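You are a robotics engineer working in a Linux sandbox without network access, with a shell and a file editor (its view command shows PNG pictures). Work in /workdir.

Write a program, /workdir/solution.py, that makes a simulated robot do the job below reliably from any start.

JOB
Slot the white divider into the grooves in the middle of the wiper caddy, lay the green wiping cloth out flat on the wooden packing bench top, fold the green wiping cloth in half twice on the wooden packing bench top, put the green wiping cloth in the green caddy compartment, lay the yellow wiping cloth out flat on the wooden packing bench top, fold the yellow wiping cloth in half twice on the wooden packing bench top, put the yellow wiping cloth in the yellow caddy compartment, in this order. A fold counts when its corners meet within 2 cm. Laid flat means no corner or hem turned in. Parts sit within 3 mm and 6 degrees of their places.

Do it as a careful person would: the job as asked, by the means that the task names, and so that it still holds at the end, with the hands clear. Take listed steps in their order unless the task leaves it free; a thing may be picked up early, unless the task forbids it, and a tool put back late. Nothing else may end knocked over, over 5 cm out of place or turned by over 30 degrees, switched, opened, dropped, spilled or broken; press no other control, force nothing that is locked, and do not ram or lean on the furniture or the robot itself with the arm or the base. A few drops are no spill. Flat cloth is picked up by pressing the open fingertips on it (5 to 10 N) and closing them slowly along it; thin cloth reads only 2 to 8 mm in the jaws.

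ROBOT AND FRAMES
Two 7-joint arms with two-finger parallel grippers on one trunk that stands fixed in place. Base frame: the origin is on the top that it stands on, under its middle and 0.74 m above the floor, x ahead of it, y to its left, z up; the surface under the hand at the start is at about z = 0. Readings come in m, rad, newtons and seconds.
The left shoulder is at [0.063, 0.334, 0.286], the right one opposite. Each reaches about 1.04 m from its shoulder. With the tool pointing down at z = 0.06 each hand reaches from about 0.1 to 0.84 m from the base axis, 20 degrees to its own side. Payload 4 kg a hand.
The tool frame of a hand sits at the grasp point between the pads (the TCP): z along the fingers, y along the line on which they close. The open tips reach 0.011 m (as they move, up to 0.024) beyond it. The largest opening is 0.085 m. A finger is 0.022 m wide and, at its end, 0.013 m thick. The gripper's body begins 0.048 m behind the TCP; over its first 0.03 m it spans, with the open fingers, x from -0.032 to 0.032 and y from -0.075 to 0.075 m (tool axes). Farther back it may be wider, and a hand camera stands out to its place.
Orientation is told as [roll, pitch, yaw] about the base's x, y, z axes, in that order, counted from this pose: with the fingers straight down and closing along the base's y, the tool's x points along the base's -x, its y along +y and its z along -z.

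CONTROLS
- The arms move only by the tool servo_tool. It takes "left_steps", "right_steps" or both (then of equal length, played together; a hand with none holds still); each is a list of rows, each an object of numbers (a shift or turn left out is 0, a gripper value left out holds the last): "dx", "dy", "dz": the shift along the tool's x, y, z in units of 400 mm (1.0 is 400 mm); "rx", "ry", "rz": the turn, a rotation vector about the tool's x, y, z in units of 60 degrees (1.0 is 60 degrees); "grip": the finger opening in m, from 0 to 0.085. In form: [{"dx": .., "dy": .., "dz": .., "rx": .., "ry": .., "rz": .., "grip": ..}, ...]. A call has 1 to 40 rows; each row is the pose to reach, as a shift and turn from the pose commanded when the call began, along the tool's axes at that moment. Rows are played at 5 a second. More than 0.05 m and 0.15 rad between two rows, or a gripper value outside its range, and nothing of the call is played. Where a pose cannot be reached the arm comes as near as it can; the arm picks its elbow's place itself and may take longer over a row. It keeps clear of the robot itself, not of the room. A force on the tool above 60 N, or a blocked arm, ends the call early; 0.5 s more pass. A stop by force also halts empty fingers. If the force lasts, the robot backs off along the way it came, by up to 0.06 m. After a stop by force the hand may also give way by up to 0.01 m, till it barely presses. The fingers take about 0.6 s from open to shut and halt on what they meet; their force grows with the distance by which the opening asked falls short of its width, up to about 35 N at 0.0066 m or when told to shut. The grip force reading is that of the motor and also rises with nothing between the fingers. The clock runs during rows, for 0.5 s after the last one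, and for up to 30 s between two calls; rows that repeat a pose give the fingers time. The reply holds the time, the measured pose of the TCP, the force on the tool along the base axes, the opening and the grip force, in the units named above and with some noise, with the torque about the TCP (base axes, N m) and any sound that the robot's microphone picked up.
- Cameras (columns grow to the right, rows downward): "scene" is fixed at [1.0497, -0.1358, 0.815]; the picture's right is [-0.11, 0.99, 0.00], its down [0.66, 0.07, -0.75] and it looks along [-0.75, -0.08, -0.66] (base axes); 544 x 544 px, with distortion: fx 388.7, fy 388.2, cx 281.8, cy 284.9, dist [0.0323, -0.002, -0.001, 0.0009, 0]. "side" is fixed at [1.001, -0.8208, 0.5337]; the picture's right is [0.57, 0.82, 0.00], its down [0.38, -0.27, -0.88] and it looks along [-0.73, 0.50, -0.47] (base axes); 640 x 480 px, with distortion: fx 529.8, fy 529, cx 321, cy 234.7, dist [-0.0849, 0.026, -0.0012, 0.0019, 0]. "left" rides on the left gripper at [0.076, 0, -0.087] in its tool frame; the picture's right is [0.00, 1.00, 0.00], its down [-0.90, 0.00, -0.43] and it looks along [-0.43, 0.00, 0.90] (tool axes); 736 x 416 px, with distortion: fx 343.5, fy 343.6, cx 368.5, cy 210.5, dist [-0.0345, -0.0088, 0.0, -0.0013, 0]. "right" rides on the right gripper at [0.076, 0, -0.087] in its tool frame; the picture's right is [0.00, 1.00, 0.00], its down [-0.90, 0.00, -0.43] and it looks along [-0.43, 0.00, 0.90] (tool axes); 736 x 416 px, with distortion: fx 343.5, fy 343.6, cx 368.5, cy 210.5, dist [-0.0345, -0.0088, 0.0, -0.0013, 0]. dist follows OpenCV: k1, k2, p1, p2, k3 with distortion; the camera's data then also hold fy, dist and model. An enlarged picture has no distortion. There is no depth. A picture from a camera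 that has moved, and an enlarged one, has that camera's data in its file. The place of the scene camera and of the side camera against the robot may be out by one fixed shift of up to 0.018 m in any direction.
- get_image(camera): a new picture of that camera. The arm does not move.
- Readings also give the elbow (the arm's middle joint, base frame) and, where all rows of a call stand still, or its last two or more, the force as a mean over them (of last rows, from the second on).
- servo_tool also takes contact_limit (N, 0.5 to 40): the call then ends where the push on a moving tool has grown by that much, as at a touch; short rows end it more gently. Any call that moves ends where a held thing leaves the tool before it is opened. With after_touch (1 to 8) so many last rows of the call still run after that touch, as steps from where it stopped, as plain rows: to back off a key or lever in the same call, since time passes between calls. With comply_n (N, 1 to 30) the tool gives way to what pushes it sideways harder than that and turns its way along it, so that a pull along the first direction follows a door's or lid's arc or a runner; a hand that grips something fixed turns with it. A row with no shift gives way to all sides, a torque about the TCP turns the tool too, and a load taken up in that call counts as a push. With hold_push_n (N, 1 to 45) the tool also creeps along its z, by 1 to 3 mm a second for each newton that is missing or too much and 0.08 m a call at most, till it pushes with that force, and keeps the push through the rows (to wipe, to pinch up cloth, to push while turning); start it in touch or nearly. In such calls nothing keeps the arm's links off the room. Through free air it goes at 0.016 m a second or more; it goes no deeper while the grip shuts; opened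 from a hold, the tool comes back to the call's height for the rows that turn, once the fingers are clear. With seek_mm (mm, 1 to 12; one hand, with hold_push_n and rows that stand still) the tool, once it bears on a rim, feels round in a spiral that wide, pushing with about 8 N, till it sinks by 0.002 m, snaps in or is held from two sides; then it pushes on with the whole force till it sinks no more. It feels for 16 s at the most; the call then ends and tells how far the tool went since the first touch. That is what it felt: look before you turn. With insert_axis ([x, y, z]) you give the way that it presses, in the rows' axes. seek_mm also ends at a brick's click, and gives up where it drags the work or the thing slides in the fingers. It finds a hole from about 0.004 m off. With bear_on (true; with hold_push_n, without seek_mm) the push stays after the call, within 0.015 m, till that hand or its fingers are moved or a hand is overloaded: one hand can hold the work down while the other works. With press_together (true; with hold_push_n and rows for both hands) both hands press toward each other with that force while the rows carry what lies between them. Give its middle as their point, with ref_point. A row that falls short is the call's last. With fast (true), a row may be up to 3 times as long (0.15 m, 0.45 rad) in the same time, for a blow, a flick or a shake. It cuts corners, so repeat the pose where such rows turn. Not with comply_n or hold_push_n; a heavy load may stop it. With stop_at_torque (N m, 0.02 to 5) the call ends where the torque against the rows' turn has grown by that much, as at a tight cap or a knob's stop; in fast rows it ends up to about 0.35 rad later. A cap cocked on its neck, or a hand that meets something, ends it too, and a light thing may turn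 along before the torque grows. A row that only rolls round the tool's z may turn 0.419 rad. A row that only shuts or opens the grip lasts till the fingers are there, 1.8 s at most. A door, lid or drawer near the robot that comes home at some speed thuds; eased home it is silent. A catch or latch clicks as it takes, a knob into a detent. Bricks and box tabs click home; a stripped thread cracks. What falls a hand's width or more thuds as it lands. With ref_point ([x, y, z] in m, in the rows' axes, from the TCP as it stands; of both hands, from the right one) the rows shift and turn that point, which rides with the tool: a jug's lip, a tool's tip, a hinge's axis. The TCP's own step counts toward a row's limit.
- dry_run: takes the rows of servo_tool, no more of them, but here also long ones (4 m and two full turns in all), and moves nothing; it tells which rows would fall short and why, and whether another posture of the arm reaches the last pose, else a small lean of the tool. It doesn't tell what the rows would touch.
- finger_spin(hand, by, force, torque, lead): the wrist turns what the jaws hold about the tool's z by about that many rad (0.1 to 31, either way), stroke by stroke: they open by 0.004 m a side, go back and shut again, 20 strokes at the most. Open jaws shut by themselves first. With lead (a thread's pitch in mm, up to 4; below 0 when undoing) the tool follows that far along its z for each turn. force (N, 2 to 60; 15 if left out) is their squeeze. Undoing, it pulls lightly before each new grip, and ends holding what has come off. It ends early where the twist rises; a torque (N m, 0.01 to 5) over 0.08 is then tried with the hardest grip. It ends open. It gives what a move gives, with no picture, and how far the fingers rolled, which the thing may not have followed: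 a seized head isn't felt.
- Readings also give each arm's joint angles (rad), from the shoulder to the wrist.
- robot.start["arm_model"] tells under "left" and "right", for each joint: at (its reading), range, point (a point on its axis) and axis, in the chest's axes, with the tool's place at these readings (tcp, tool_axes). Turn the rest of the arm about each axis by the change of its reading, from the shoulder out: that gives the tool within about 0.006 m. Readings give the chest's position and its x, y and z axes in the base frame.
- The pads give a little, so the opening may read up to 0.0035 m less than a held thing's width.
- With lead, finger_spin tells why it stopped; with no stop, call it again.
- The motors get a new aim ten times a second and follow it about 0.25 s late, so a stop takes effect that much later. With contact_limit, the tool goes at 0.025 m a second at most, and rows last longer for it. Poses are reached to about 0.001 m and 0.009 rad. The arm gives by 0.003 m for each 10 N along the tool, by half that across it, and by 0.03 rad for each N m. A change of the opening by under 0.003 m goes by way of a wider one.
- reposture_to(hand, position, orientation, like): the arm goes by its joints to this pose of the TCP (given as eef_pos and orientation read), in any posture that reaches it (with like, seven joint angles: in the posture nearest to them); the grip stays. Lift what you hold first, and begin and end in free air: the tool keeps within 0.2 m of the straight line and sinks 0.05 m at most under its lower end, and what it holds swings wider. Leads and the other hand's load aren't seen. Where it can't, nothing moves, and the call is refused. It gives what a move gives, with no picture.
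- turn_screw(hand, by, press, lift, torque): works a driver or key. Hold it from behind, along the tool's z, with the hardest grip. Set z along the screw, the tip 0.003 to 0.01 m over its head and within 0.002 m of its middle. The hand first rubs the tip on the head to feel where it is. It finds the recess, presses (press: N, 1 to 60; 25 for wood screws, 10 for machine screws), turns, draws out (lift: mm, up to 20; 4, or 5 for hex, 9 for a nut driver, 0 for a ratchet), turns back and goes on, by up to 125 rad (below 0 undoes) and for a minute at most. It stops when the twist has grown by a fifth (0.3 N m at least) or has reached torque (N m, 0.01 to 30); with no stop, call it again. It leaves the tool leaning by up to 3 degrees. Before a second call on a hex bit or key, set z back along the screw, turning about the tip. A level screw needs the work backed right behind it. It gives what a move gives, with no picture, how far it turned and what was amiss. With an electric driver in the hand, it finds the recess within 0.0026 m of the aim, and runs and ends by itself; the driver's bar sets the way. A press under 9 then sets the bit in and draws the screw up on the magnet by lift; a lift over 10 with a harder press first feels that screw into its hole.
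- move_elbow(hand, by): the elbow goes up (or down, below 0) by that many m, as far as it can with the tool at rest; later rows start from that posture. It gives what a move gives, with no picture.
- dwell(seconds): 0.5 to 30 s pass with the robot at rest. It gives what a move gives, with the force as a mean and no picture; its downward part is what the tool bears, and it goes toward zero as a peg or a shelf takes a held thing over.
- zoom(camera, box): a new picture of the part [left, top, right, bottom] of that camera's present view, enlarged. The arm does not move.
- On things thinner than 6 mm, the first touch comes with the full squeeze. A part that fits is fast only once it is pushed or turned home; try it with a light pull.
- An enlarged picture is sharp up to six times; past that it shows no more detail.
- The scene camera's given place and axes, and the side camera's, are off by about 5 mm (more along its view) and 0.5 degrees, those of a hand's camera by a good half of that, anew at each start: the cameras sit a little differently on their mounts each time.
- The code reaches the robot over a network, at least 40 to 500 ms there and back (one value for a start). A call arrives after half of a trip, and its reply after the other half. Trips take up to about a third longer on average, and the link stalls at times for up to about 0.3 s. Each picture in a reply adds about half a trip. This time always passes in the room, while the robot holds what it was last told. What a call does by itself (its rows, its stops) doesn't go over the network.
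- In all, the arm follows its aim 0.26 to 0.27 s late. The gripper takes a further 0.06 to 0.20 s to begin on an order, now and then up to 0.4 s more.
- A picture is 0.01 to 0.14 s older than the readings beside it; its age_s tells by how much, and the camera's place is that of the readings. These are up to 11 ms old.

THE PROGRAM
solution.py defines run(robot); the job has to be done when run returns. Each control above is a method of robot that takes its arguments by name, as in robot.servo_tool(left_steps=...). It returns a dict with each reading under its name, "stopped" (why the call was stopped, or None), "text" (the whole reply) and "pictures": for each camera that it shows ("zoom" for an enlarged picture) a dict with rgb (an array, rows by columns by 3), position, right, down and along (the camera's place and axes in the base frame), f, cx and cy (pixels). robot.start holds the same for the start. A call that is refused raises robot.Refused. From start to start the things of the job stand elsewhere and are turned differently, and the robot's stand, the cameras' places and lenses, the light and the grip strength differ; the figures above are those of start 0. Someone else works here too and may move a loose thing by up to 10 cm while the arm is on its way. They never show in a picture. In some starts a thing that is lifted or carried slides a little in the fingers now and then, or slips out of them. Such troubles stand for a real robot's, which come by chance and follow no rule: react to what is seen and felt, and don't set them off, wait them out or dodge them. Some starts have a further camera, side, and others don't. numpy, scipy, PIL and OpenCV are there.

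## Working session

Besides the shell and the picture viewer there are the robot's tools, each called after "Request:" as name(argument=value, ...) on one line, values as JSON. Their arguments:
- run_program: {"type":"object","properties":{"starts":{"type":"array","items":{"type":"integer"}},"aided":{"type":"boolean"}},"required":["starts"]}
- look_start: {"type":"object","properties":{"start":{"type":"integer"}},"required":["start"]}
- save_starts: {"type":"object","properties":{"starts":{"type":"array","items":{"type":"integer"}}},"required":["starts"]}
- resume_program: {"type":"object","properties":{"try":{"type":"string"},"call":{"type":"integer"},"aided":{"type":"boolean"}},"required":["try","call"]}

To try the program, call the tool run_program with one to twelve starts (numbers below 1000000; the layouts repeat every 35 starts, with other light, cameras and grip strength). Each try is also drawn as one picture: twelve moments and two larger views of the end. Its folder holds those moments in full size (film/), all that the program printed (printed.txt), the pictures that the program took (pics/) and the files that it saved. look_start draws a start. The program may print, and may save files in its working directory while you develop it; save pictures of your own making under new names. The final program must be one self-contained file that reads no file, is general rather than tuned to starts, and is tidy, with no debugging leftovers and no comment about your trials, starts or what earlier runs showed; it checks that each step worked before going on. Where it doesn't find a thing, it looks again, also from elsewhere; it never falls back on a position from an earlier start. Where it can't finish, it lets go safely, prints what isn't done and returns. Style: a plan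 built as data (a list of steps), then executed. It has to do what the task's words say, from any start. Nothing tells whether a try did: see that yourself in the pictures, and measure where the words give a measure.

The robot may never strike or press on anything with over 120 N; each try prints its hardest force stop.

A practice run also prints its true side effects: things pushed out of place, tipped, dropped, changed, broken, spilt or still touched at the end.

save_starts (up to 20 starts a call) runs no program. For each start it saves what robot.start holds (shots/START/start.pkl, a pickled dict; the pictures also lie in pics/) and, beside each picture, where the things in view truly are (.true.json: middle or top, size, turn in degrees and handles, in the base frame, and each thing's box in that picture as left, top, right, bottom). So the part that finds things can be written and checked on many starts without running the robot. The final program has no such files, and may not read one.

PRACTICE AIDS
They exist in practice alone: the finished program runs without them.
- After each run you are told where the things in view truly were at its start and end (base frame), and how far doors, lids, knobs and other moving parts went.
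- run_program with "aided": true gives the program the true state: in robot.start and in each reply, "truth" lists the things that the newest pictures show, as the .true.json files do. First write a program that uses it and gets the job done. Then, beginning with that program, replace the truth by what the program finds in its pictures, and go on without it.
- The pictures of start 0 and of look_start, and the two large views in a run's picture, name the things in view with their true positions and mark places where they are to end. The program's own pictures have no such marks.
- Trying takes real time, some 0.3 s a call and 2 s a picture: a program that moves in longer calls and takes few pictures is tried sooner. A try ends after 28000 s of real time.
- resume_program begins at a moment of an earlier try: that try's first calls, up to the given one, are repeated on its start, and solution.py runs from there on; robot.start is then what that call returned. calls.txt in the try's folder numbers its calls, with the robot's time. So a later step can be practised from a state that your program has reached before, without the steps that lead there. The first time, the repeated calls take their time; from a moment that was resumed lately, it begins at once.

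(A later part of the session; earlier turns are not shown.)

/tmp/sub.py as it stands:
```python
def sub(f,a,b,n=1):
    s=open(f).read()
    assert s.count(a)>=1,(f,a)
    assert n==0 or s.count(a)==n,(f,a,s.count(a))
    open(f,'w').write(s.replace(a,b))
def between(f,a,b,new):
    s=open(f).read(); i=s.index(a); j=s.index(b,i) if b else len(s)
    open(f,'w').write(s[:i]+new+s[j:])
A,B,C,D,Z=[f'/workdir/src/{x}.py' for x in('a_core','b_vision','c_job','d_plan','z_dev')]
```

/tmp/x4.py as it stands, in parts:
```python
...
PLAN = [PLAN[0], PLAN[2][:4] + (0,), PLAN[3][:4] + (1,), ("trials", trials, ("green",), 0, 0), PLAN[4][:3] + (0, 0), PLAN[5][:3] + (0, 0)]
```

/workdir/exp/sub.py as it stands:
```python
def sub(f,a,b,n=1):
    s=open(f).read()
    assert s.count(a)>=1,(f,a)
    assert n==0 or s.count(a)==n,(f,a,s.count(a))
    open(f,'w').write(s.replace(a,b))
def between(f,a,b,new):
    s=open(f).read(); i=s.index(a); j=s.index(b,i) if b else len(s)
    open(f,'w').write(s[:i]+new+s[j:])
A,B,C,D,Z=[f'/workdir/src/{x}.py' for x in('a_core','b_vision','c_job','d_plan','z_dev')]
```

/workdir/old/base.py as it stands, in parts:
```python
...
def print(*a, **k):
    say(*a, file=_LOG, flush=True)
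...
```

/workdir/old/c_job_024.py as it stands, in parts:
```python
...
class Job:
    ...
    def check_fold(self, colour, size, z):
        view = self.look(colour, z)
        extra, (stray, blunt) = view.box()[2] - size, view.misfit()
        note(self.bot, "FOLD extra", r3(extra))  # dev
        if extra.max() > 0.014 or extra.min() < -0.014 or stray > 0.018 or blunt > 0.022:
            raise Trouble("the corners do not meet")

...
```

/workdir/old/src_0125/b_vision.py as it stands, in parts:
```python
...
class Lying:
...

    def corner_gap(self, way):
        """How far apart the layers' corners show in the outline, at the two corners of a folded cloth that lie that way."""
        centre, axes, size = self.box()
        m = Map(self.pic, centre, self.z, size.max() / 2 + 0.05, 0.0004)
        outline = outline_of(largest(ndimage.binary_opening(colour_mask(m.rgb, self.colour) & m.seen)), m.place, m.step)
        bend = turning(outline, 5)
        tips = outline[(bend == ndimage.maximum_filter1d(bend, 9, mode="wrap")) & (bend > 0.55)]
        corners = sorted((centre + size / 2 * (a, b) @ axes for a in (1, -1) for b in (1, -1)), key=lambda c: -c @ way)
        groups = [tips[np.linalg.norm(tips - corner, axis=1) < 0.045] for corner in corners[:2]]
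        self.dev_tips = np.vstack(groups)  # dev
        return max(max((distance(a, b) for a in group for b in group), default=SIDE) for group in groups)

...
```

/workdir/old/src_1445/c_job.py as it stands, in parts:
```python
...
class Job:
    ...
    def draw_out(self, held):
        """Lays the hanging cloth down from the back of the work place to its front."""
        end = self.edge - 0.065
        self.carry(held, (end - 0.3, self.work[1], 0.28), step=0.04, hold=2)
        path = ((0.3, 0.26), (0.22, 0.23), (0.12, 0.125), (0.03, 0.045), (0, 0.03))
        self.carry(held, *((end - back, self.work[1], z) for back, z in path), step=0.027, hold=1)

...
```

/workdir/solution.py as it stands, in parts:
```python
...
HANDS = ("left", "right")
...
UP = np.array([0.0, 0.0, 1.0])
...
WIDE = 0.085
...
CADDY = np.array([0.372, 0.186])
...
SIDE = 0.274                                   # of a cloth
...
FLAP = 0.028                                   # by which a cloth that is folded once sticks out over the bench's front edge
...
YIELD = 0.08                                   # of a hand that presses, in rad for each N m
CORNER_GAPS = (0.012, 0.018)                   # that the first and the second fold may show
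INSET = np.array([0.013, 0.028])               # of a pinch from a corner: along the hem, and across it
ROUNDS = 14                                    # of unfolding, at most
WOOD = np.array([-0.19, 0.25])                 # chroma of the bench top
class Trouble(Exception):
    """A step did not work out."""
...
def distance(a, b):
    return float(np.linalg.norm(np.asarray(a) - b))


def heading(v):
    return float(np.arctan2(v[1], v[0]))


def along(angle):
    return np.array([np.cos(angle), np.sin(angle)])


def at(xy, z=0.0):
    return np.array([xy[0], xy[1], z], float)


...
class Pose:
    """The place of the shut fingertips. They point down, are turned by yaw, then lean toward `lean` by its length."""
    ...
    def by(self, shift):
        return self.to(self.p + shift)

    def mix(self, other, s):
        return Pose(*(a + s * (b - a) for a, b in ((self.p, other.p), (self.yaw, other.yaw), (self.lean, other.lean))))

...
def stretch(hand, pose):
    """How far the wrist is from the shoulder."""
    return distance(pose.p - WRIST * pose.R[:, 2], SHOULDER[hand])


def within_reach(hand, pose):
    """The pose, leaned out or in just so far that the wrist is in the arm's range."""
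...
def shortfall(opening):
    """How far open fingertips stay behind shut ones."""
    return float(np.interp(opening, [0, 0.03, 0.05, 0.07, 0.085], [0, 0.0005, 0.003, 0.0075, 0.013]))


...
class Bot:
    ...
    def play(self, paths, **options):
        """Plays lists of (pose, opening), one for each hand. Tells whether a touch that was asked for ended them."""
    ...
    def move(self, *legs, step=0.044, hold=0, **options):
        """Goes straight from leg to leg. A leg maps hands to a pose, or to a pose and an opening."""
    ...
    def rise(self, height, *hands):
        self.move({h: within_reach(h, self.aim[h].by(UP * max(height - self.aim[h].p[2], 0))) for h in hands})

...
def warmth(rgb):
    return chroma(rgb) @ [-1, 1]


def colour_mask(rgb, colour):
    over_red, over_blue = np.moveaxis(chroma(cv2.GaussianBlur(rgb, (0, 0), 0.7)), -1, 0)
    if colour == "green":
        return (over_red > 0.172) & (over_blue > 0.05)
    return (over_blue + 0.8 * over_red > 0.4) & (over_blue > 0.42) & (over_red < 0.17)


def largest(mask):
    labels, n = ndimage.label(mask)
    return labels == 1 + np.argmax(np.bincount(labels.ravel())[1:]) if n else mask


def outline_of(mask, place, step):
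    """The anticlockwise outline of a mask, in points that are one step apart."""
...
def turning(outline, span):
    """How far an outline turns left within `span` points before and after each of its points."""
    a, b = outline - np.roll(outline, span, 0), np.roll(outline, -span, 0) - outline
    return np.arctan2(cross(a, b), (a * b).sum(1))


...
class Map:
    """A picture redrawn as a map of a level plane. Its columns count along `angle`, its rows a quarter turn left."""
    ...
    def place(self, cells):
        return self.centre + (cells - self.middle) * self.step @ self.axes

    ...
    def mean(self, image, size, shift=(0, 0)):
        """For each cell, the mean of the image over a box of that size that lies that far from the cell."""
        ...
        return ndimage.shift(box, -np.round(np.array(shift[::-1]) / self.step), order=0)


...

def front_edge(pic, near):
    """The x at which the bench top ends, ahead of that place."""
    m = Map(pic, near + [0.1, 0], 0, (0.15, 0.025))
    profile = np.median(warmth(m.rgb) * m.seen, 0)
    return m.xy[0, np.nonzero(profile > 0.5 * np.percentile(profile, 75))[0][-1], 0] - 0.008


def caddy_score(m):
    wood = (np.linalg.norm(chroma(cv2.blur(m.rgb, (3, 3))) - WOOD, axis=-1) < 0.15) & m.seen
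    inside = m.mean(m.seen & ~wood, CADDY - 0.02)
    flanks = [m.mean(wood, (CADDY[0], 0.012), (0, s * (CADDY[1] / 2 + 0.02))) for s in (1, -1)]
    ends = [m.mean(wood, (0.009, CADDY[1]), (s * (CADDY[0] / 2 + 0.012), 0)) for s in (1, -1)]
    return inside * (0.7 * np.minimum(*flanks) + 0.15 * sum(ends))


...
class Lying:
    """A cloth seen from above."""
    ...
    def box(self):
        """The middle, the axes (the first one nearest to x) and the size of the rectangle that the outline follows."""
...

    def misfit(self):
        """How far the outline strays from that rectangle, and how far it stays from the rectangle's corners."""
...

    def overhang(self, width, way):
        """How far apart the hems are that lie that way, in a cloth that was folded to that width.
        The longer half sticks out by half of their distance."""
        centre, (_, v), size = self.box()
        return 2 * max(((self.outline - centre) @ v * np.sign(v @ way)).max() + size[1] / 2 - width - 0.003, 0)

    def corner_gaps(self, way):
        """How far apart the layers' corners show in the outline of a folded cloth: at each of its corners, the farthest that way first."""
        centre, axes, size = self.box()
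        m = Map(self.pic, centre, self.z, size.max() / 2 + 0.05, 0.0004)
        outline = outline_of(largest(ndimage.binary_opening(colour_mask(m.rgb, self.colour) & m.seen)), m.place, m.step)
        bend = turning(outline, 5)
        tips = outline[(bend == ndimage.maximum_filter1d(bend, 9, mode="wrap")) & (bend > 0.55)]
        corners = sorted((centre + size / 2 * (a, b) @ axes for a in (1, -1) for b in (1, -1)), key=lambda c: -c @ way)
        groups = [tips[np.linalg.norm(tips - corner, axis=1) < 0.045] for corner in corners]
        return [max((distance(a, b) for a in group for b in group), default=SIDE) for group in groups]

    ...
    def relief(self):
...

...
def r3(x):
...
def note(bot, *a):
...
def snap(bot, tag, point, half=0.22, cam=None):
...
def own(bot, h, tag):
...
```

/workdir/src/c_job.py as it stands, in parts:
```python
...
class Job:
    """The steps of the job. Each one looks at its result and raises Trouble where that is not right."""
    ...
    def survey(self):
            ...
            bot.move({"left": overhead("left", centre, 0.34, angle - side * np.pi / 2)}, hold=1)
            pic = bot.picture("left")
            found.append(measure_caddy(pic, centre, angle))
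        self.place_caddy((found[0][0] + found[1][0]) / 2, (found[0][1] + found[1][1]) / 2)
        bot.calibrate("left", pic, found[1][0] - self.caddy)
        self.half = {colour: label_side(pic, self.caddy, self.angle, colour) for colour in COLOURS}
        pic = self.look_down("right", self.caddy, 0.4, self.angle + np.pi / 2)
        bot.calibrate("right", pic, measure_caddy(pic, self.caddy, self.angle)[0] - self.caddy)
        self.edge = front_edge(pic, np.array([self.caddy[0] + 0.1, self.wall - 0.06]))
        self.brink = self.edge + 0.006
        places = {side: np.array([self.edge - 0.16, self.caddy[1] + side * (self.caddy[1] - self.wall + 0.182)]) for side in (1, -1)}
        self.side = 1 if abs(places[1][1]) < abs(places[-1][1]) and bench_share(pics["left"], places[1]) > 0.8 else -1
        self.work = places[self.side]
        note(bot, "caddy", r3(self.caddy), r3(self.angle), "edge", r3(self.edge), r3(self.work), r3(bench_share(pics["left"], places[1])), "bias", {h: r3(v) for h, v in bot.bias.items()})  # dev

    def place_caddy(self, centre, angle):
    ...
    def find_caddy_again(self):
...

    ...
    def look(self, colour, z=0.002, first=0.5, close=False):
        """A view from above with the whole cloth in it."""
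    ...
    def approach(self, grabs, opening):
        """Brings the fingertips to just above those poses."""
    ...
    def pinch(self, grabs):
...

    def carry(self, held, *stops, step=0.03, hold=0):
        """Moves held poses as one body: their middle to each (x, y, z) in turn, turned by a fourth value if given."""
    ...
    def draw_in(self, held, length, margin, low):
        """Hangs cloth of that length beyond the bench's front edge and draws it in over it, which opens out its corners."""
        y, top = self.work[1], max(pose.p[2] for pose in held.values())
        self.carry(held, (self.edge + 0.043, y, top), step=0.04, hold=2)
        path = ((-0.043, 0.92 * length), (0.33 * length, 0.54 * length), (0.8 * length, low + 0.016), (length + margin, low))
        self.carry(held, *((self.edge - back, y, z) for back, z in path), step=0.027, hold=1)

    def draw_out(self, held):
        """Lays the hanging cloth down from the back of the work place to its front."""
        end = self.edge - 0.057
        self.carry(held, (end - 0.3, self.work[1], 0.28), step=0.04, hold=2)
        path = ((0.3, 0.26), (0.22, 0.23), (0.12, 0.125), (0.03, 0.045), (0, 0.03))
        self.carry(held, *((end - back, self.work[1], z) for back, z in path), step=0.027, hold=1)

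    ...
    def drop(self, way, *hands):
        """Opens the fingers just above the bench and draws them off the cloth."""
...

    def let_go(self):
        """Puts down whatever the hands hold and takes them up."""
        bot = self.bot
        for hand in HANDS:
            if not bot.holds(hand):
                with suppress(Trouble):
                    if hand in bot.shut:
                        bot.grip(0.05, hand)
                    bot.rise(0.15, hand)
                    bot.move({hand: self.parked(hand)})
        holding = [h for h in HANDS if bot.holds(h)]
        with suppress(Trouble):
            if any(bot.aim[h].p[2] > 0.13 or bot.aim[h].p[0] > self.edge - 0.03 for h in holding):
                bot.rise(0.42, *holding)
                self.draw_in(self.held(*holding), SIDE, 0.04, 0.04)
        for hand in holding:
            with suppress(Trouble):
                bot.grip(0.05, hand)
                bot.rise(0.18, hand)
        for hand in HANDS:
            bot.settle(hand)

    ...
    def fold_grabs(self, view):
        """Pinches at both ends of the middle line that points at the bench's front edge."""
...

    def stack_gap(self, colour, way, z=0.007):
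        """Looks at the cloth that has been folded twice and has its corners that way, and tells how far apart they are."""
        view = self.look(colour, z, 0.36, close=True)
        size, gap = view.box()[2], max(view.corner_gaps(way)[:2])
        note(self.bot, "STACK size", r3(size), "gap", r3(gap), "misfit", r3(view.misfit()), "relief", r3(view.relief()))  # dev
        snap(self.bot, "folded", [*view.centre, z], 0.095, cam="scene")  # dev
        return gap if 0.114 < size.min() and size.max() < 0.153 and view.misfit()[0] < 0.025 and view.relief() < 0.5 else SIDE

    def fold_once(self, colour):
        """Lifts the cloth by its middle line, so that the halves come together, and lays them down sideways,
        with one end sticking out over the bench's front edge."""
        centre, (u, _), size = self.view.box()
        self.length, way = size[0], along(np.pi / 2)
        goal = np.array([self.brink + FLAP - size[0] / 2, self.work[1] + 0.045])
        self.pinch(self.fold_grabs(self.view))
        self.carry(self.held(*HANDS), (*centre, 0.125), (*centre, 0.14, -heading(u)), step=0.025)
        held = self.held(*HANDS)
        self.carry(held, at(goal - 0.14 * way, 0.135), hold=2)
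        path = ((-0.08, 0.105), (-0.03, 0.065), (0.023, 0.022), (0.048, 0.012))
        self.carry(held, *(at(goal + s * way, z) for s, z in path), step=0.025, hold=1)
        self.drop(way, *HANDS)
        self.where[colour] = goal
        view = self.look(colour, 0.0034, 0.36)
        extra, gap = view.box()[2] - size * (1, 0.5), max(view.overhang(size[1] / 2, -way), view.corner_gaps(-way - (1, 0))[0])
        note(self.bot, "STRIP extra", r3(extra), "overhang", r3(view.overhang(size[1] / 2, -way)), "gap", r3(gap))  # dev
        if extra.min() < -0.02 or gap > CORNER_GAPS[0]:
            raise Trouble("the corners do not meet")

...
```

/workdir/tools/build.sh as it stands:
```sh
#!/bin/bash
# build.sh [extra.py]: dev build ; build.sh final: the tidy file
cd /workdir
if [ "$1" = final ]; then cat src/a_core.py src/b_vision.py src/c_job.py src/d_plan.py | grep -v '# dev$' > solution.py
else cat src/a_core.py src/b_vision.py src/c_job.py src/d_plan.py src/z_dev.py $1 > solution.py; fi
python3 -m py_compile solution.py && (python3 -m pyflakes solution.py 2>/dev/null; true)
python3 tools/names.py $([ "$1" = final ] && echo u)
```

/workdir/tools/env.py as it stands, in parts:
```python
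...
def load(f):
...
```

```bash
cd /workdir; cat runs/105_start8/log.txt | cut -c1-220; cat runs/105_start8/printed.txt; tools/multi.sh '105' 400 4 'v0[3]_g|shut|fine|hang|inside|folded'
```

```text
[109] look 1 g area 0.963 at [0.401, 0.046] flaws [0.8, 1.7, 1.7, 2.5] hems [2.0] box [0.269, 0.273] misfit [0.017, 0.007] relief 0.25
[109] IRON right [-0.999, -0.045] 0.08
[116] spread [(-0.01, 5.1)]
[121] look 2 g area 0.990 at [0.348, 0.039] flaws [0.9, 1.7, 1.7, 2.0] hems [2.2] box [0.273, 0.272] misfit [0.005, 0.005] relief 0.09
[121] FLAT
[134] pinch [('l', [0.474, 0.034, 0.002], [0.002, 0.002], 0.0023), ('r', [0.227, 0.044, 0.002], [0.007, -0.002], 0.0022)]
[147] look 3 g area 0.509 at [0.45, 0.084] flaws [1.6, 1.8, 2.3, 3.2] hems [2.9] box [0.276, 0.138] misfit [0.007, 0.004] relief 0.14
[147] STRIP extra [0.003, 0.002] overhang 0.0 gap 0.0
[147] scoop lean 0.56 -0.027
[158] scooped 0.011 30.5 [-0.1, 0.2, -0.8]
[158] flap 0.022 angle 0.007
[163] placed 0.011 29.6
[172] look 5 g area 0.269 at [0.374, 0.086] flaws [2.2, 2.5, 4.3, 5.3] hems [6.7] box [0.142, 0.144] misfit [0.008, 0.01] relief 0.25
[172] STACK size [0.142, 0.144] gap 0.022 misfit [0.008, 0.01] relief 0.25
[181] slid [0.464, 0.082, -0.001] [-2.4, 0.3, 8.3]
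[185] look 8 g area 0.267 at [0.423, 0.085] flaws [2.1, 2.5, 4.4, 5.4] hems [6.9] box [0.141, 0.143] misfit [0.008, 0.01] relief 0.32
[185] SLIDE [0.049, 0.0] moved [0.05, -0.002] [0.141, 0.143] [0.021, 0.0, 0.01, 0.0]
[193] slid [0.472, 0.083, -0.001] [-1.9, -0.3, 5.1]
[198] look 10 g area 0.267 at [0.47, 0.084] flaws [2.3, 2.7, 4.6, 5.7] hems [8.7] box [0.141, 0.143] misfit [0.008, 0.009] relief 0.34
[198] SLIDE [0.048, 0.0] moved [0.047, -0.001] [0.141, 0.143] [0.021, 0.0, 0.01, 0.0]
[206] slid [0.484, 0.082, -0.001] [-3.8, -0.2, 13.3]
[207]   !left p=[0.489, 0.081, 0.035] miss=0.046 0.01 f=[0.3, -1.0, 4.7] gap=0.0601 q=[0.4, 0.74, -0.18, 1.67, 0.18, 0.74, -0.67] stopped in row 2 (left hand): the held thing left the tool; the commanded pose is now the 
[211] look 12 g area 0.267 at [0.518, 0.081] flaws [2.3, 2.8, 4.3, 5.7] hems [7.1] box [0.141, 0.143] misfit [0.008, 0.009] relief 0.33
[211] SLIDE [0.05, 0.0] moved [0.048, -0.003] [0.141, 0.143] [0.021, 0.0, 0.01, 0.0]
[211] scoop lean 0.54 -0.026
[222] scooped 0.0043 32.4 [-1.2, 0.1, 4.5]
[222] flap 0.026 angle -0.056
[232] inside 0.0034 32.4 [0.9, -0.4, 1.1]
[236] look 17 g area 0.266 at [0.244, 0.33] flaws [1.8, 2.0, 2.2, 4.1] hems [6.2] box [0.14, 0.142] misfit [0.004, 0.005] relief 0.37
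[236] STACK size [0.14, 0.142] gap 0.008 misfit [0.004, 0.005] relief 0.372
[236] STOW off [-0.006, 0.015] [0.082, 0.089]
105 [207] !left p=[0.489, 0.081, 0.035] miss=0.046 0.01 f=[0.3, -1.0, 4.7] gap=0.0601 q=[0.4, 0.74, -0;
```

View /workdir/view/a.png

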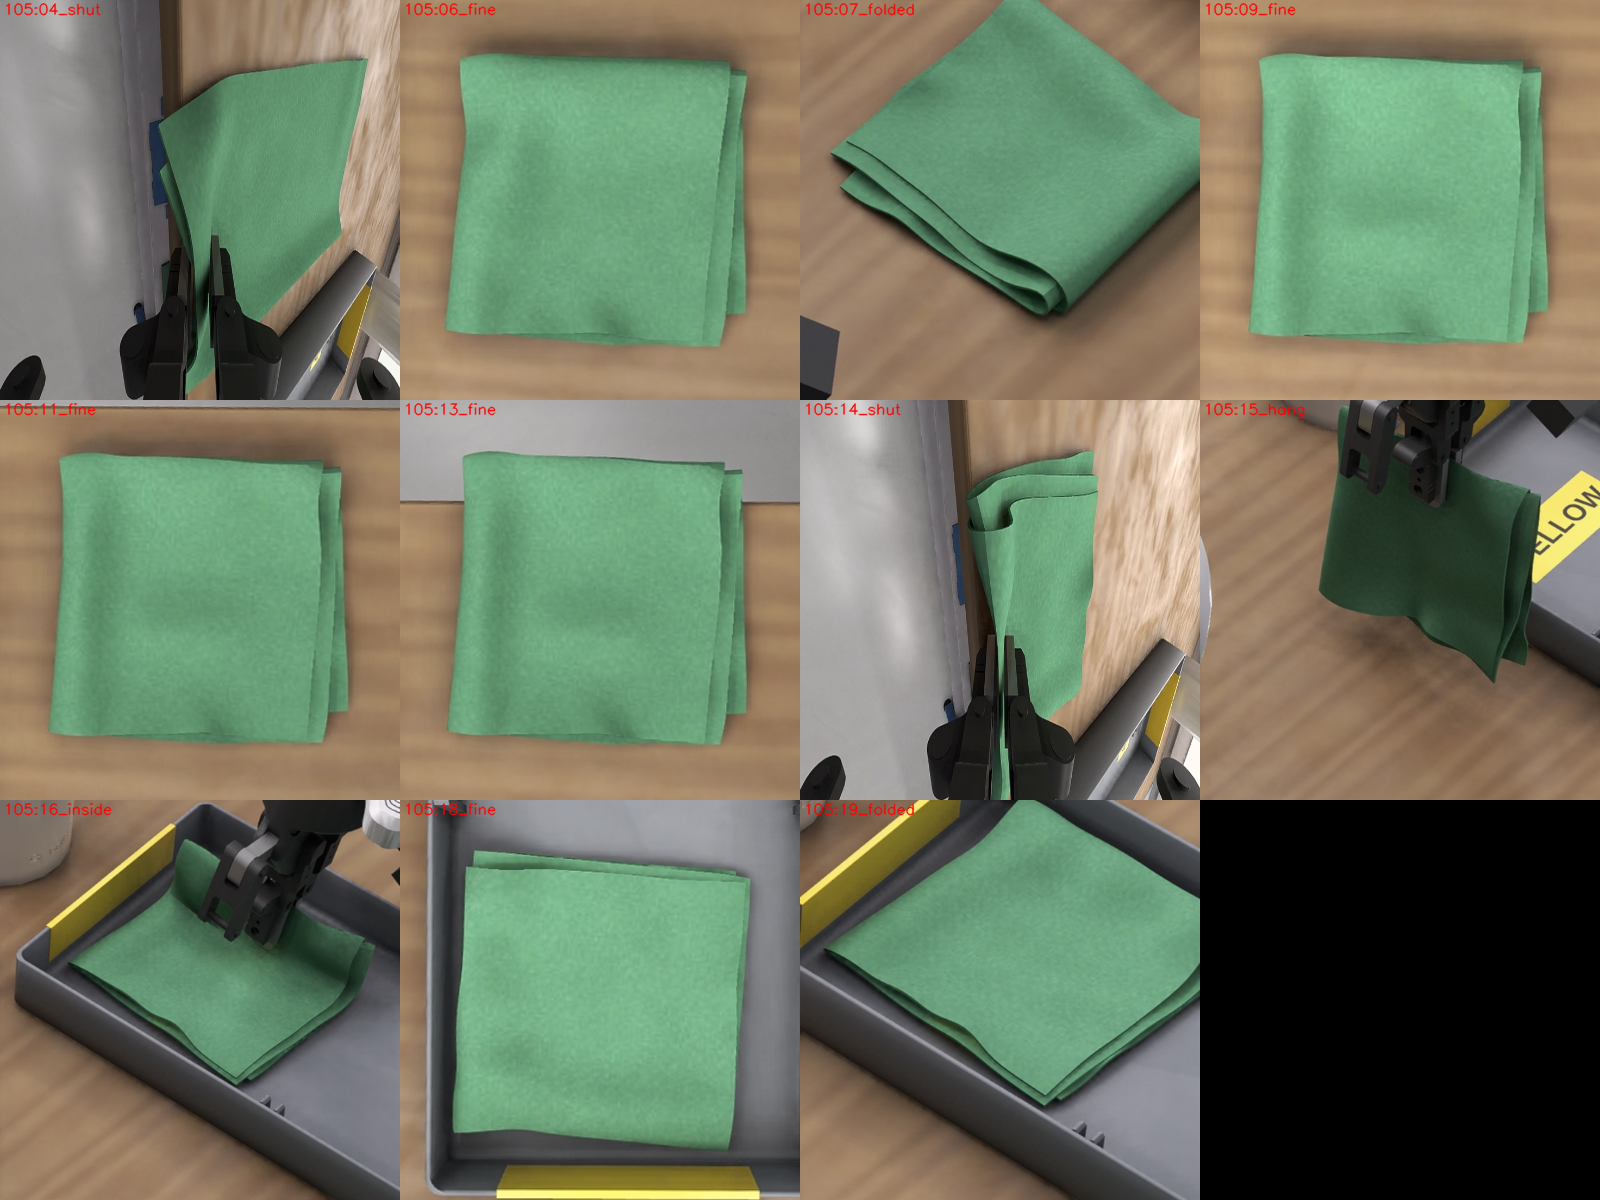

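```bash
cd /workdir
python3 - <<'E'
exec(open('/tmp/sub.py').read())
between(A,'LAYER = ','PUSH = ','''FLAP = 0.028                                   # by which a folded cloth sticks out over the bench's front edge to be taken
''')
between(A,'YIELD = ','CORNER_GAPS','')
sub(A,'CORNER_GAPS = (0.012, 0.018)','CORNER_GAPS = (0.014, 0.017)')
sub(A,'ROUNDS = 14 ','ROUNDS = 20 ')
between(B,'def front_edge(','def caddy_score','''def front_edge(pic, near, span):
    """The x at which the bench top ends, within that span of that place."""
    m = Map(pic, near, 0, (span, 0.015))
    profile = np.median(warmth(m.rgb) * m.seen, 0)
    return m.xy[0, np.nonzero(profile >= 0.5 * np.percentile(profile, 80, method="lower").clip(0) * (profile.max() > 0))[0][-1], 0]


''')
between(B,'    profile = np.median(warmth(m.rgb) * m.seen, 0)','def caddy_score','''    profile = np.median(warmth(m.rgb).clip(0) * m.seen, 0)
    return m.xy[0, np.nonzero(profile >= 0.5 * np.percentile(profile, 75))[0][-1], 0]


''')
between(B,'    def overhang(self, width, way):','    def corner_gaps(','''    def overhang(self, size, way):
        """How far apart the corners are that lie that way, by the size of a cloth that was folded to that size.
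        The longer half sticks out by half of their distance, and a half that lies askew by all of it."""
        centre, axes, seen = self.box()
        k = int(np.abs(axes @ way).argmax())
        points = (self.outline - centre) @ axes.T * np.sign(axes[k] @ way)
        longer, wider = points[:, k].max() + seen[k] / 2 - size[k], np.ptp(points[points[:, k] > seen[k] / 2 - 0.04, 1 - k]) - size[1 - k]
        return float(np.hypot(2 * max(longer - 0.002, 0), max(wider - 0.002, 0)))

''')
sub(B,'def corner_gaps(self, way):','def corner_gap(self, way):')
sub(B,"in the outline of a folded cloth: at each of its corners, the farthest that way first.","in the outline, at the two corners of a folded cloth that lie that way.")
sub(B,'''for corner in corners]
        return [max((distance(a, b) for a in group for b in group), default=SIDE) for group in groups]''','''for corner in corners[:2]]
        return max(max((distance(a, b) for a in group for b in group), default=SIDE) for group in groups)''')
sub(C,'''np.array([self.caddy[0] + 0.1, self.wall - 0.06]))
        self.brink = self.edge + 0.006
        places = {side: np.array([self.edge - 0.16,''','''(self.caddy[0] + 0.2, self.wall - 0.06), 0.15)
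        places = {side: np.array([self.edge - 0.168,''')
sub(C,'(self.edge + 0.043, y, top)','(self.edge + 0.035, y, top)')
sub(C,'(self.edge - back, y, z) for back, z in path), step=0.027, hold=1)','(self.edge - 0.008 - back, y, z) for back, z in path), step=0.027, hold=1)')
sub(C,'end = self.edge - 0.057','end = self.edge - 0.065')
sub(C,'> self.edge - 0.03 for','> self.edge - 0.038 for')
sub(C,'''        self.work = places[self.side]
''','''        self.work = places[self.side]
        self.lane = min(self.work[1] + 0.05, 0.21)
''')
between(C,'    def stack_gap(self, colour, way',None,'''    def check_fold(self, colour, folds, way, floor=0.0):
        """Looks at the cloth that has been folded that many times and has its corners that way."""
        view = self.look(colour, floor + 0.0035 * folds, 0.36, close=folds > 1)
        size = np.array([self.cloth_side / folds, self.cloth_side / 2])
        gap = max(view.overhang(size, way), view.corner_gap(way))
        note(self.bot, "FOLD", folds, "extra", r3(view.box()[2] - size), "overhang", r3(view.overhang(size, way)), "gap", r3(view.corner_gap(way)), "misfit", r3(view.misfit()), "relief", r3(view.relief()))  # dev
        folds > 1 and snap(self.bot, "folded", [*view.centre, 0.007], 0.095, cam="scene")  # dev
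        if (view.box()[2] - size).min() < -0.016 or view.misfit()[0] > 0.025 or view.relief() > 0.5:
            raise Trouble("the cloth does not lie smooth")
        if gap > CORNER_GAPS[folds - 1]:
            raise Trouble("the corners do not meet")

    def fold_once(self, colour):
        """Lifts the cloth by its middle line, so that the halves come together, and lays them down sideways."""
        centre, (u, _), size = self.view.box()
        self.cloth_side, way = size.mean(), along(np.pi / 2)
        goal = self.where[colour] = np.array([self.edge + FLAP - size[0] / 2, self.lane])
        self.pinch(self.fold_grabs(self.view))
        self.carry(self.held(*HANDS), (*centre, 0.125), (*centre, 0.14, -heading(u)), step=0.025)
        held = self.held(*HANDS)
        self.carry(held, at(goal - 0.14 * way, 0.135), hold=2)
        path = ((-0.08, 0.105), (-0.03, 0.065), (0.023, 0.022), (0.048, 0.012))
        self.carry(held, *(at(goal + s * way, z) for s, z in path), step=0.025, hold=1)
        self.drop(way, *HANDS)
        self.check_fold(colour, 1, -way)

    def slide(self, start, goal, turn):
        """Presses the open fingertips on the folded cloth and slides it over the bench."""
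        bot, opening = self.bot, 0.06
        self.approach({"left": Pose(at(start, 0.006), np.pi - turn)}, opening)
        first = bot.aim["left"].by(-0.004 * UP)
        last = Pose(first.p + at(goal - start), first.yaw + turn)
        shares = np.linspace(0, 1, 2 + int(min(distance(start, goal) / 0.013 + abs(turn) / 0.1, 28)))
        bot.play({"left": [(first.mix(last, s), opening) for s in (0,) * 5 + (*shares, 1)]}, hold_push_n=6)
        bot.rise(0.08, "left")

    def scoop(self, rim, out):
        """Takes the flap that sticks out that way from that place on the bench's edge: the lower finger of the leaning hand
        lifts it, and the upper one closes on it. Tells whether all layers lie flat between them."""
        def pose(ahead, z, opening, lean):
            tip = Pose(at(rim + ahead * out, z), np.pi + self.side * np.pi / 2 + heading(out), -lean * out)
            return tip.by(tip.R[:, 2] * shortfall(opening) - at(out * np.cos(lean), -np.sin(lean)) * opening / 2)

        bot = self.bot
        lean = max(lean for lean in np.arange(0, 0.63, 0.01) if not lean or stretch("left", pose(0.004, 0, 0, lean)) < 0.726)
        low = 0.009 - WIDE * np.sin(lean)
        path = [(0.042, 0.005, WIDE), (0.036, -0.022, WIDE), (0.025, low, WIDE), (0.014, low, WIDE), (0.01, low, WIDE),
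                (0.01, -0.026, WIDE), (0.01, -0.016, WIDE), (0.009, -0.006, WIDE), (0.007, 0.001, 0.075)]
        path += [(0.004, 0.005, opening) for opening in (0.064, 0.052, 0.04, 0.028, 0.018, 0.009, 0, 0)]
        rows, above = [(pose(*row, lean), row[2]) for row in path], within_reach("left", pose(0.04, 0.06, WIDE, lean))
        bot.move({"left": (above, WIDE)})
        bot.play({"left": rows})
        note(bot, "scooped", bot.gap("left"), bot.last["left_finger_force"], bot.last["left_ft_force"], "lean", r3(lean))  # dev
        own(bot, "left", "shut")  # dev
        if 0.0015 < bot.gap("left") < 0.007:
            return True
        bot.play({"left": rows[::-1] + [(above, WIDE)]})
        return False

    def take_at_edge(self, colour):
        """Brings the folded cloth to the bench's front edge and takes its outer end. Gives its centre and the way to that end."""
        size = self.view.box()[2]
        for _ in range(8):
            centre, (u, _), seen = self.view.box()
            if np.abs(seen - size).max() > 0.015:
                raise Trouble("the fold has come apart")
            edge = np.median([self.edge] + [front_edge(self.view.pic, (self.edge, centre[1] + s), 0.025) for s in (-0.1, 0.1)])
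            goal = np.array([edge + FLAP - seen[0] / 2, self.lane])
            note(self.bot, "EDGE", r3(edge), r3(self.edge), "off", r3(centre - goal), r3(heading(u)))  # dev
            if (np.abs(centre - goal) > (0.005, 0.02)).any() or abs(heading(u)) > 0.07:
                self.slide(centre, goal, -heading(u))
                self.where[colour] = goal
            elif self.scoop(centre + u * (edge - centre[0]) / u[0], u):
                return centre, u
            self.look(colour, self.view.z, 0.36)
        raise Trouble("the cloth could not be taken at the bench's edge")

    def fold_again(self, colour):
        """Turns the outer end over onto the inner one. The fingers open as they go on, and lay the flap down ahead."""
        bot = self.bot
        middle, u = self.take_at_edge(colour)
        start = bot.aim["left"]
        reach = (start.p[:2] - middle) @ u
        path = ((0.93, 0.025, 0.9), (0.72, 0.06, 0.6), (0.35, 0.092, 0.3), (-0.1, 0.1, 0), (-0.5, 0.072, 0), (-0.82, 0.032, 0), (-0.905, 0.012, 0))
        bot.move(*({"left": Pose(at(middle + u * s * reach, z), start.yaw, start.lean * share)} for s, z, share in path), step=0.02, hold=1)
        note(bot, "placed", bot.gap("left"), r3(reach), r3(middle), r3(heading(u)))  # dev
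        bot.play({"left": [(bot.aim["left"].by(at(-u * (gap - 0.004) / 2)), gap) for gap in (0.012, 0.02, 0.028, 0.028)]})
        bot.move(*({"left": within_reach("left", bot.aim["left"].by(at(-u * s, z)))} for s, z in ((0.012, 0.004), (0.028, 0.014), (0.03, 0.12))), step=0.02)
        self.where[colour] = middle - u * SIDE / 4
        self.check_fold(colour, 2, -u)

    def stow(self, colour):
        """Lifts the folded cloth by its last fold and draws it over the rim into its compartment."""
        bot = self.bot
        self.find_caddy_again()
        goal, way = self.caddy + self.half[colour] * self.axes[0] * (CADDY[0] / 4 + 0.002), -self.side * self.axes[1]
        _, u = self.take_at_edge(colour)
        start = bot.aim["left"]
        lift = ((0.008, 0.04, 0.7), (0.03, 0.09, 0.3), (0.06, 0.135, 0))
        bot.move(*({"left": Pose(start.p + at(-u * back, z), start.yaw, start.lean * share)} for back, z, share in lift), step=0.025)
        bot.move({"left": Pose(at(goal - 0.14 * way, 0.135), np.pi + self.angle)}, step=0.03, hold=2)
        self.where[colour] = goal
        path = ((-0.1, 0.118), (-0.045, 0.082), (-0.005, 0.058), (0.028, 0.042), (0.028, 0.022))
        self.carry(self.held("left"), *(at(goal + s * way, z) for s, z in path), step=0.018, hold=1)
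        note(bot, "inside", bot.gap("left"), bot.last["left_finger_force"], bot.last["left_ft_force"])  # dev
        release = ((0.001, 0, 0.012), (0.003, 0.002, 0.02), (0.005, 0.005, 0.028), (0.01, 0.012, 0.036), (0.02, 0.024, 0.04), (0.025, 0.05, 0.04), (0.025, 0.09, 0.04))
        bot.play({"left": [(bot.aim["left"].by(at(way * s, z)), opening) for s, z, opening in release]})
        self.check_fold(colour, 2, -way, floor=0.004)
        note(bot, "STOW off", r3(self.view.centre - goal), r3(np.abs((self.view.outline - goal) @ self.axes.T).max(0)))  # dev
        if np.abs((self.view.outline - goal) @ self.axes.T).max() > CADDY[1] / 2:
            raise Trouble("the cloth is not inside its compartment")
''')
E
grep -n "self.work = self.view" src/c_job.py
cat > /tmp/x3.py <<'E'
# dev limits: go on after a poor fold so that later steps get tried
_check = Job.check_fold
def _lenient(self, colour, folds, *a, **k):
    try: _check(self, colour, folds, *a, **k)
    except Trouble as t:
        note(self.bot, "POOR", t)
        if "smooth" in str(t) and not k: raise
Job.check_fold = _lenient
_look = Job.look
def _limited(self, *a, **k):
    if self.bot.last["time_s"] > LIMIT: raise SystemError("dev time limit")
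    return _look(self, *a, **k)
Job.look = _limited
LIMIT = 1000
E
tools/build.sh /tmp/x3.py; python3 - <<'E'
import pickle,cv2,numpy as np,glob,os
os.chdir('/tmp'); src=open('/workdir/solution.py').read(); exec(src)
for f,folds,way in (('104_start8/w03',1,(0,1)),('105_start8/w03',1,(0,-1)),('104_start8/w09',2,(-1,0)),('105_start8/w05',2,(-1,0)),('105_start8/w12',2,(-1,0)),('104_start8/w16',2,(0,-1)),('105_start8/w17',2,(0,-1))):
    pic,colour,c,z=pickle.load(open(f'/workdir/runs/{f}.pkl','rb')); pic['rgb']=cv2.imdecode(pic['rgb'],1)
    v=Lying(pic,colour,c,z); size=np.array([.273/folds,.273/2]); way=np.array(way,float)
    print(f, r3(v.box()[2]-size), r3(v.overhang(size,way)), r3(v.corner_gap(way)), [r3(front_edge(pic,(0.566,v.centre[1]+s),0.025)) for s in (-.1,.1)])
E
```

```text
9:        self.work = self.view = None
undefined set() set()
104_start8/w03 [0.001, 0.0] 0.0 0.008 [0.567, 0.569]
105_start8/w03 [0.003, 0.001] 0.002 0.274 [0.567, 0.568]
104_start8/w09 [0.003, 0.003] 0.006 0.016 [0.591, 0.567]
105_start8/w05 [0.005, 0.007] 0.013 0.021 [0.568, 0.567]
105_start8/w12 [0.005, 0.007] 0.012 0.02 [0.568, 0.568]
104_start8/w16 [0.004, 0.001] 0.005 0.0 [0.591, 0.591]
105_start8/w17 [0.004, 0.006] 0.01 0.009 [0.591, 0.591]
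```

```bash
cd /workdir; python3 - <<'E'
import pickle,cv2,numpy as np,glob,os
os.chdir('/tmp'); src=open('/workdir/solution.py').read(); exec(src)
ims=[]
for f,way in (('104_start8/w03',(0,1)),('105_start8/w03',(0,-1))):
    pic,colour,c,z=pickle.load(open(f'/workdir/runs/{f}.pkl','rb')); pic['rgb']=cv2.imdecode(pic['rgb'],1)
    v=Lying(pic,colour,c,z); centre,axes,size=v.box()
    m = Map(pic, centre, z, size.max() / 2 + 0.05, 0.0004)
    mask=largest(ndimage.binary_opening(colour_mask(m.rgb, colour) & m.seen))
    outline = outline_of(mask, m.place, m.step); bend = turning(outline, 5)
    for a in (1,-1):
        for b in (1,-1):
            cc=centre+size/2*(a,b)@axes; near=np.linalg.norm(outline-cc,axis=1)<0.03; print(f,a,b,bend[near].max().round(2), turning(outline,10)[near].max().round(2))
    im=m.rgb[...,::-1].copy(); im[mask^ndimage.binary_erosion(mask)]=(0,0,255); ims.append(cv2.resize(im,(930,930))[230:700])
cv2.imwrite('/workdir/view/a.png',np.vstack(ims))
E
```

```text
104_start8/w03 1 1 1.05 1.35
104_start8/w03 1 -1 0.91 1.25
104_start8/w03 -1 1 1.01 1.25
104_start8/w03 -1 -1 1.01 1.4
105_start8/w03 1 1 1.08 1.44
105_start8/w03 1 -1 0.51 0.92
105_start8/w03 -1 1 1.3 1.48
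105_start8/w03 -1 -1 0.96 1.31
```

View /workdir/view/a.png

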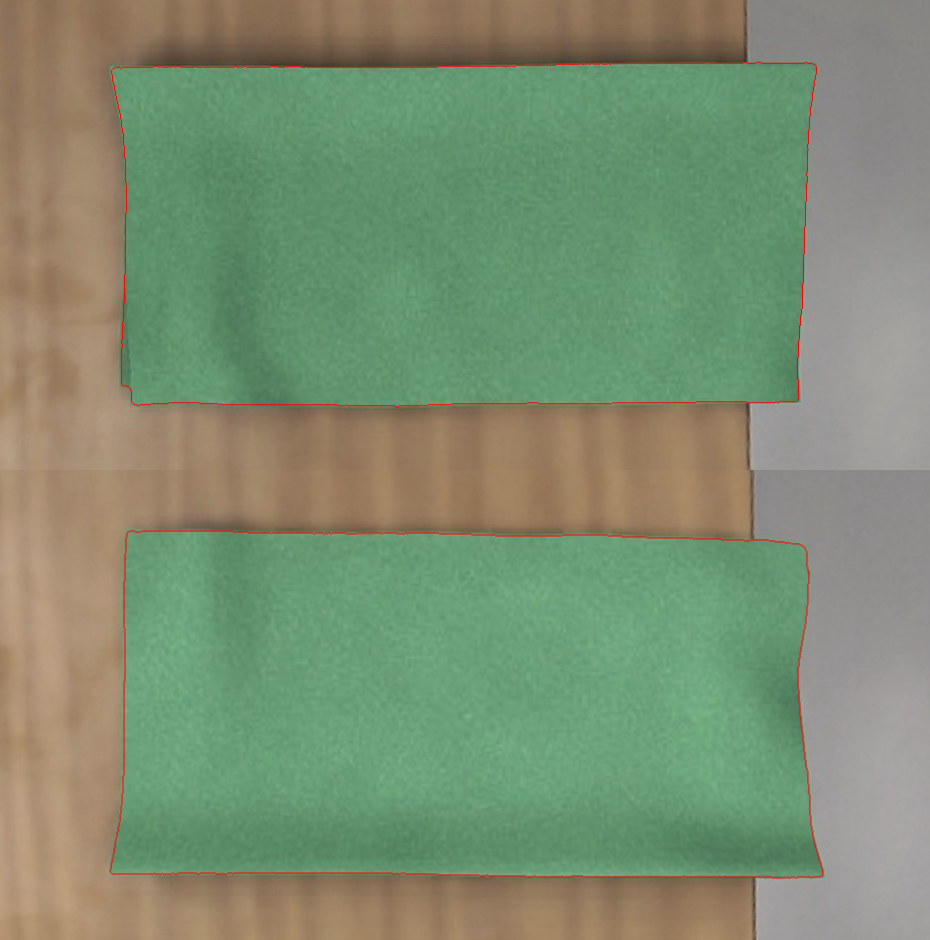

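```bash
cd /workdir; python3 - <<'E'
exec(open('/tmp/sub.py').read())
sub(B,'''for b in group), default=SIDE) for group''','''for b in group), default=0.0) for group''')
sub(C,'''or view.misfit()[0] > 0.025 or view.relief() > 0.5:''','''or max(view.misfit()) > 0.022 or view.relief() > 0.5:''')
sub(C,'self.work = self.view = None','self.work = self.view = self.cloth_side = None')
E
cat /tmp/x3.py > /tmp/x4.py; cat >> /tmp/x4.py <<'E'
LIMIT = 600
del PLAN[6:]
for k in range(3, 6): PLAN[k] = PLAN[k][:4] + (0,)
E
tools/build.sh /tmp/x4.py
```

```text
undefined set() set()
```

Request:
run_program(starts=[100,101,102,119])

```text
start 100: the program ran to its end; ended at 385 s after 140 calls; force stops 0; side effects: none; picture: runs/106_start100/film.png
truly, at the start (base frame, m): white divider middle [0.436, 0.085, 0.018], turned 10.0 degrees; green wiping cloth middle [0.41, -0.649, 0.015]; wooden packing bench top top [0.17, -0.225, 0.0], turned -90.0 degrees; green caddy compartment top [0.44, -0.085, 0.004], turned 90.0 degrees; yellow wiping cloth middle [0.139, -0.611, 0.021]; yellow caddy compartment top [0.25, -0.085, 0.004], turned 90.0 degrees; wiper caddy middle [0.345, -0.085, 0.02], turned 90.0 degrees
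truly, at the end (base frame, m): white divider middle [0.348, -0.085, 0.022], turned -91.0 degrees; green wiping cloth middle [0.466, 0.208, 0.0]; wooden packing bench top top [0.17, -0.225, 0.0], turned -90.0 degrees; green caddy compartment top [0.443, -0.086, 0.004], turned 89.0 degrees; yellow wiping cloth middle [0.139, -0.611, 0.021]; yellow caddy compartment top [0.253, -0.084, 0.004], turned 89.0 degrees
Could not slot the divider into the caddy: the divider did not go down in its grooves.
Could not fold the green cloth in half again: the fold has come apart.
Not done: fold the green cloth in half again
Not done: put the green cloth in its compartment

start 101: the program ran to its end; ended at 632 s after 218 calls; force stops 0; side effects: none; picture: runs/106_start101/film.png
truly, at the start (base frame, m): white divider middle [0.341, 0.109, 0.018], turned 126.0 degrees; green wiping cloth middle [0.376, -0.626, 0.017]; wooden packing bench top top [0.17, -0.225, 0.0], turned -90.0 degrees; green caddy compartment top [0.44, -0.085, 0.004], turned 90.0 degrees; yellow wiping cloth middle [0.103, -0.629, 0.019]; yellow caddy compartment top [0.25, -0.085, 0.004], turned 90.0 degrees; wiper caddy middle [0.345, -0.085, 0.02], turned 90.0 degrees; white crossbar middle [0.402, -0.007, -0.199], turned 86.0 degrees; white crossbar middle [0.402, -0.059, -0.199], turned 93.0 degrees; white crossbar middle [0.402, 0.045, -0.199], turned 90.0 degrees; white crossbar middle [0.402, -0.111, -0.199], turned 90.0 degrees
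truly, at the end (base frame, m): white divider middle [0.347, -0.086, 0.022], turned 90.0 degrees; green wiping cloth middle [0.384, 0.218, 0.002]; wooden packing bench top top [0.17, -0.225, 0.0], turned -90.0 degrees; green caddy compartment top [0.441, -0.085, 0.004], turned 90.0 degrees; yellow wiping cloth middle [0.103, -0.629, 0.019]; yellow caddy compartment top [0.251, -0.085, 0.004], turned 90.0 degrees; wiper caddy middle [0.346, -0.085, 0.02], turned 90.0 degrees; short black tube middle [0.261, 0.53, 0.063], turned 90.0 degrees; short silver tube middle [0.203, 0.53, 0.063], turned 90.0 degrees; short black tube middle [0.145, 0.53, 0.063], turned 90.0 degrees; short black tube middle [0.087, 0.53, 0.063], turned 90.0 degrees; white crossbar middle [0.402, 0.045, -0.199], turned 90.0 degrees; loose chain link middle [0.403, 0.23, -0.193], turned 87.0 degrees; short black tube middle [0.029, 0.53, 0.063], turned 90.0 degrees; white crossbar middle [0.402, -0.007, -0.199], turned 86.0 degrees; white crossbar middle [0.402, -0.059, -0.199], turned 93.0 degrees
truly, parts that move: filler tool head slides from 0 (shut) to 40 (open) mm: 0 at the start, 0 to 0 on the way, 0 at the end; filler carriage slides from 0 (shut) to 407 (open) mm: 0 at the start, 0 to 0 on the way, 0 at the end
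EXC SystemError('dev time limit')

start 102: the program ran to its end; ended at 404 s after 147 calls; force stops 0; side effects: none; picture: runs/106_start102/film.png
truly, at the start (base frame, m): white divider middle [0.447, 0.088, 0.018], turned 179.0 degrees; green wiping cloth middle [0.395, -0.618, 0.02]; wooden packing bench top top [0.17, -0.225, 0.0], turned -90.0 degrees; green caddy compartment top [0.44, -0.085, 0.004], turned 90.0 degrees; yellow wiping cloth middle [0.099, -0.671, 0.022]; yellow caddy compartment top [0.25, -0.085, 0.004], turned 90.0 degrees; wiper caddy middle [0.345, -0.085, 0.02], turned 90.0 degrees; white crossbar middle [0.402, -0.059, -0.199], turned 93.0 degrees; white crossbar middle [0.402, -0.007, -0.199], turned 86.0 degrees; white crossbar middle [0.402, -0.111, -0.199], turned 90.0 degrees; white crossbar middle [0.402, 0.045, -0.199], turned 90.0 degrees
truly, at the end (base frame, m): white divider middle [0.345, -0.085, 0.022], turned 90.0 degrees; green wiping cloth middle [0.442, -0.087, 0.008]; wooden packing bench top top [0.17, -0.225, 0.0], turned -90.0 degrees; green caddy compartment top [0.44, -0.085, 0.004], turned 90.0 degrees; yellow wiping cloth middle [0.099, -0.671, 0.022]; yellow caddy compartment top [0.25, -0.084, 0.004], turned 90.0 degrees; wiper caddy middle [0.345, -0.085, 0.02], turned 90.0 degrees; short black tube middle [0.261, 0.53, 0.063], turned 90.0 degrees; short silver tube middle [0.203, 0.53, 0.063], turned 90.0 degrees

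start 119: the program ran to its end; ended at 250 s after 101 calls; force stops 0; side effects: none; picture: runs/106_start119/film.png
truly, at the start (base frame, m): white divider middle [0.321, 0.529, 0.018], turned -72.0 degrees; green wiping cloth middle [0.409, -0.253, 0.019]; green caddy compartment top [0.44, 0.315, 0.004], turned 90.0 degrees; yellow wiping cloth middle [0.167, -0.218, 0.018]; yellow caddy compartment top [0.25, 0.315, 0.004], turned 90.0 degrees; wiper caddy middle [0.345, 0.315, 0.02], turned 90.0 degrees
truly, at the end (base frame, m): white divider middle [0.343, 0.317, 0.022], turned 90.0 degrees; green wiping cloth middle [0.469, 0.086, 0.0]; wooden packing bench top top [0.17, 0.175, 0.0], turned -90.0 degrees; green caddy compartment top [0.438, 0.316, 0.004], turned 90.0 degrees; yellow wiping cloth middle [0.167, -0.218, 0.018]; yellow caddy compartment top [0.248, 0.317, 0.004], turned 90.0 degrees; wiper caddy middle [0.343, 0.316, 0.02], turned 90.0 degrees
Could not fold the green cloth in half again: the fold has come apart.
Not done: fold the green cloth in half again
Not done: put the green cloth in its compartment
```

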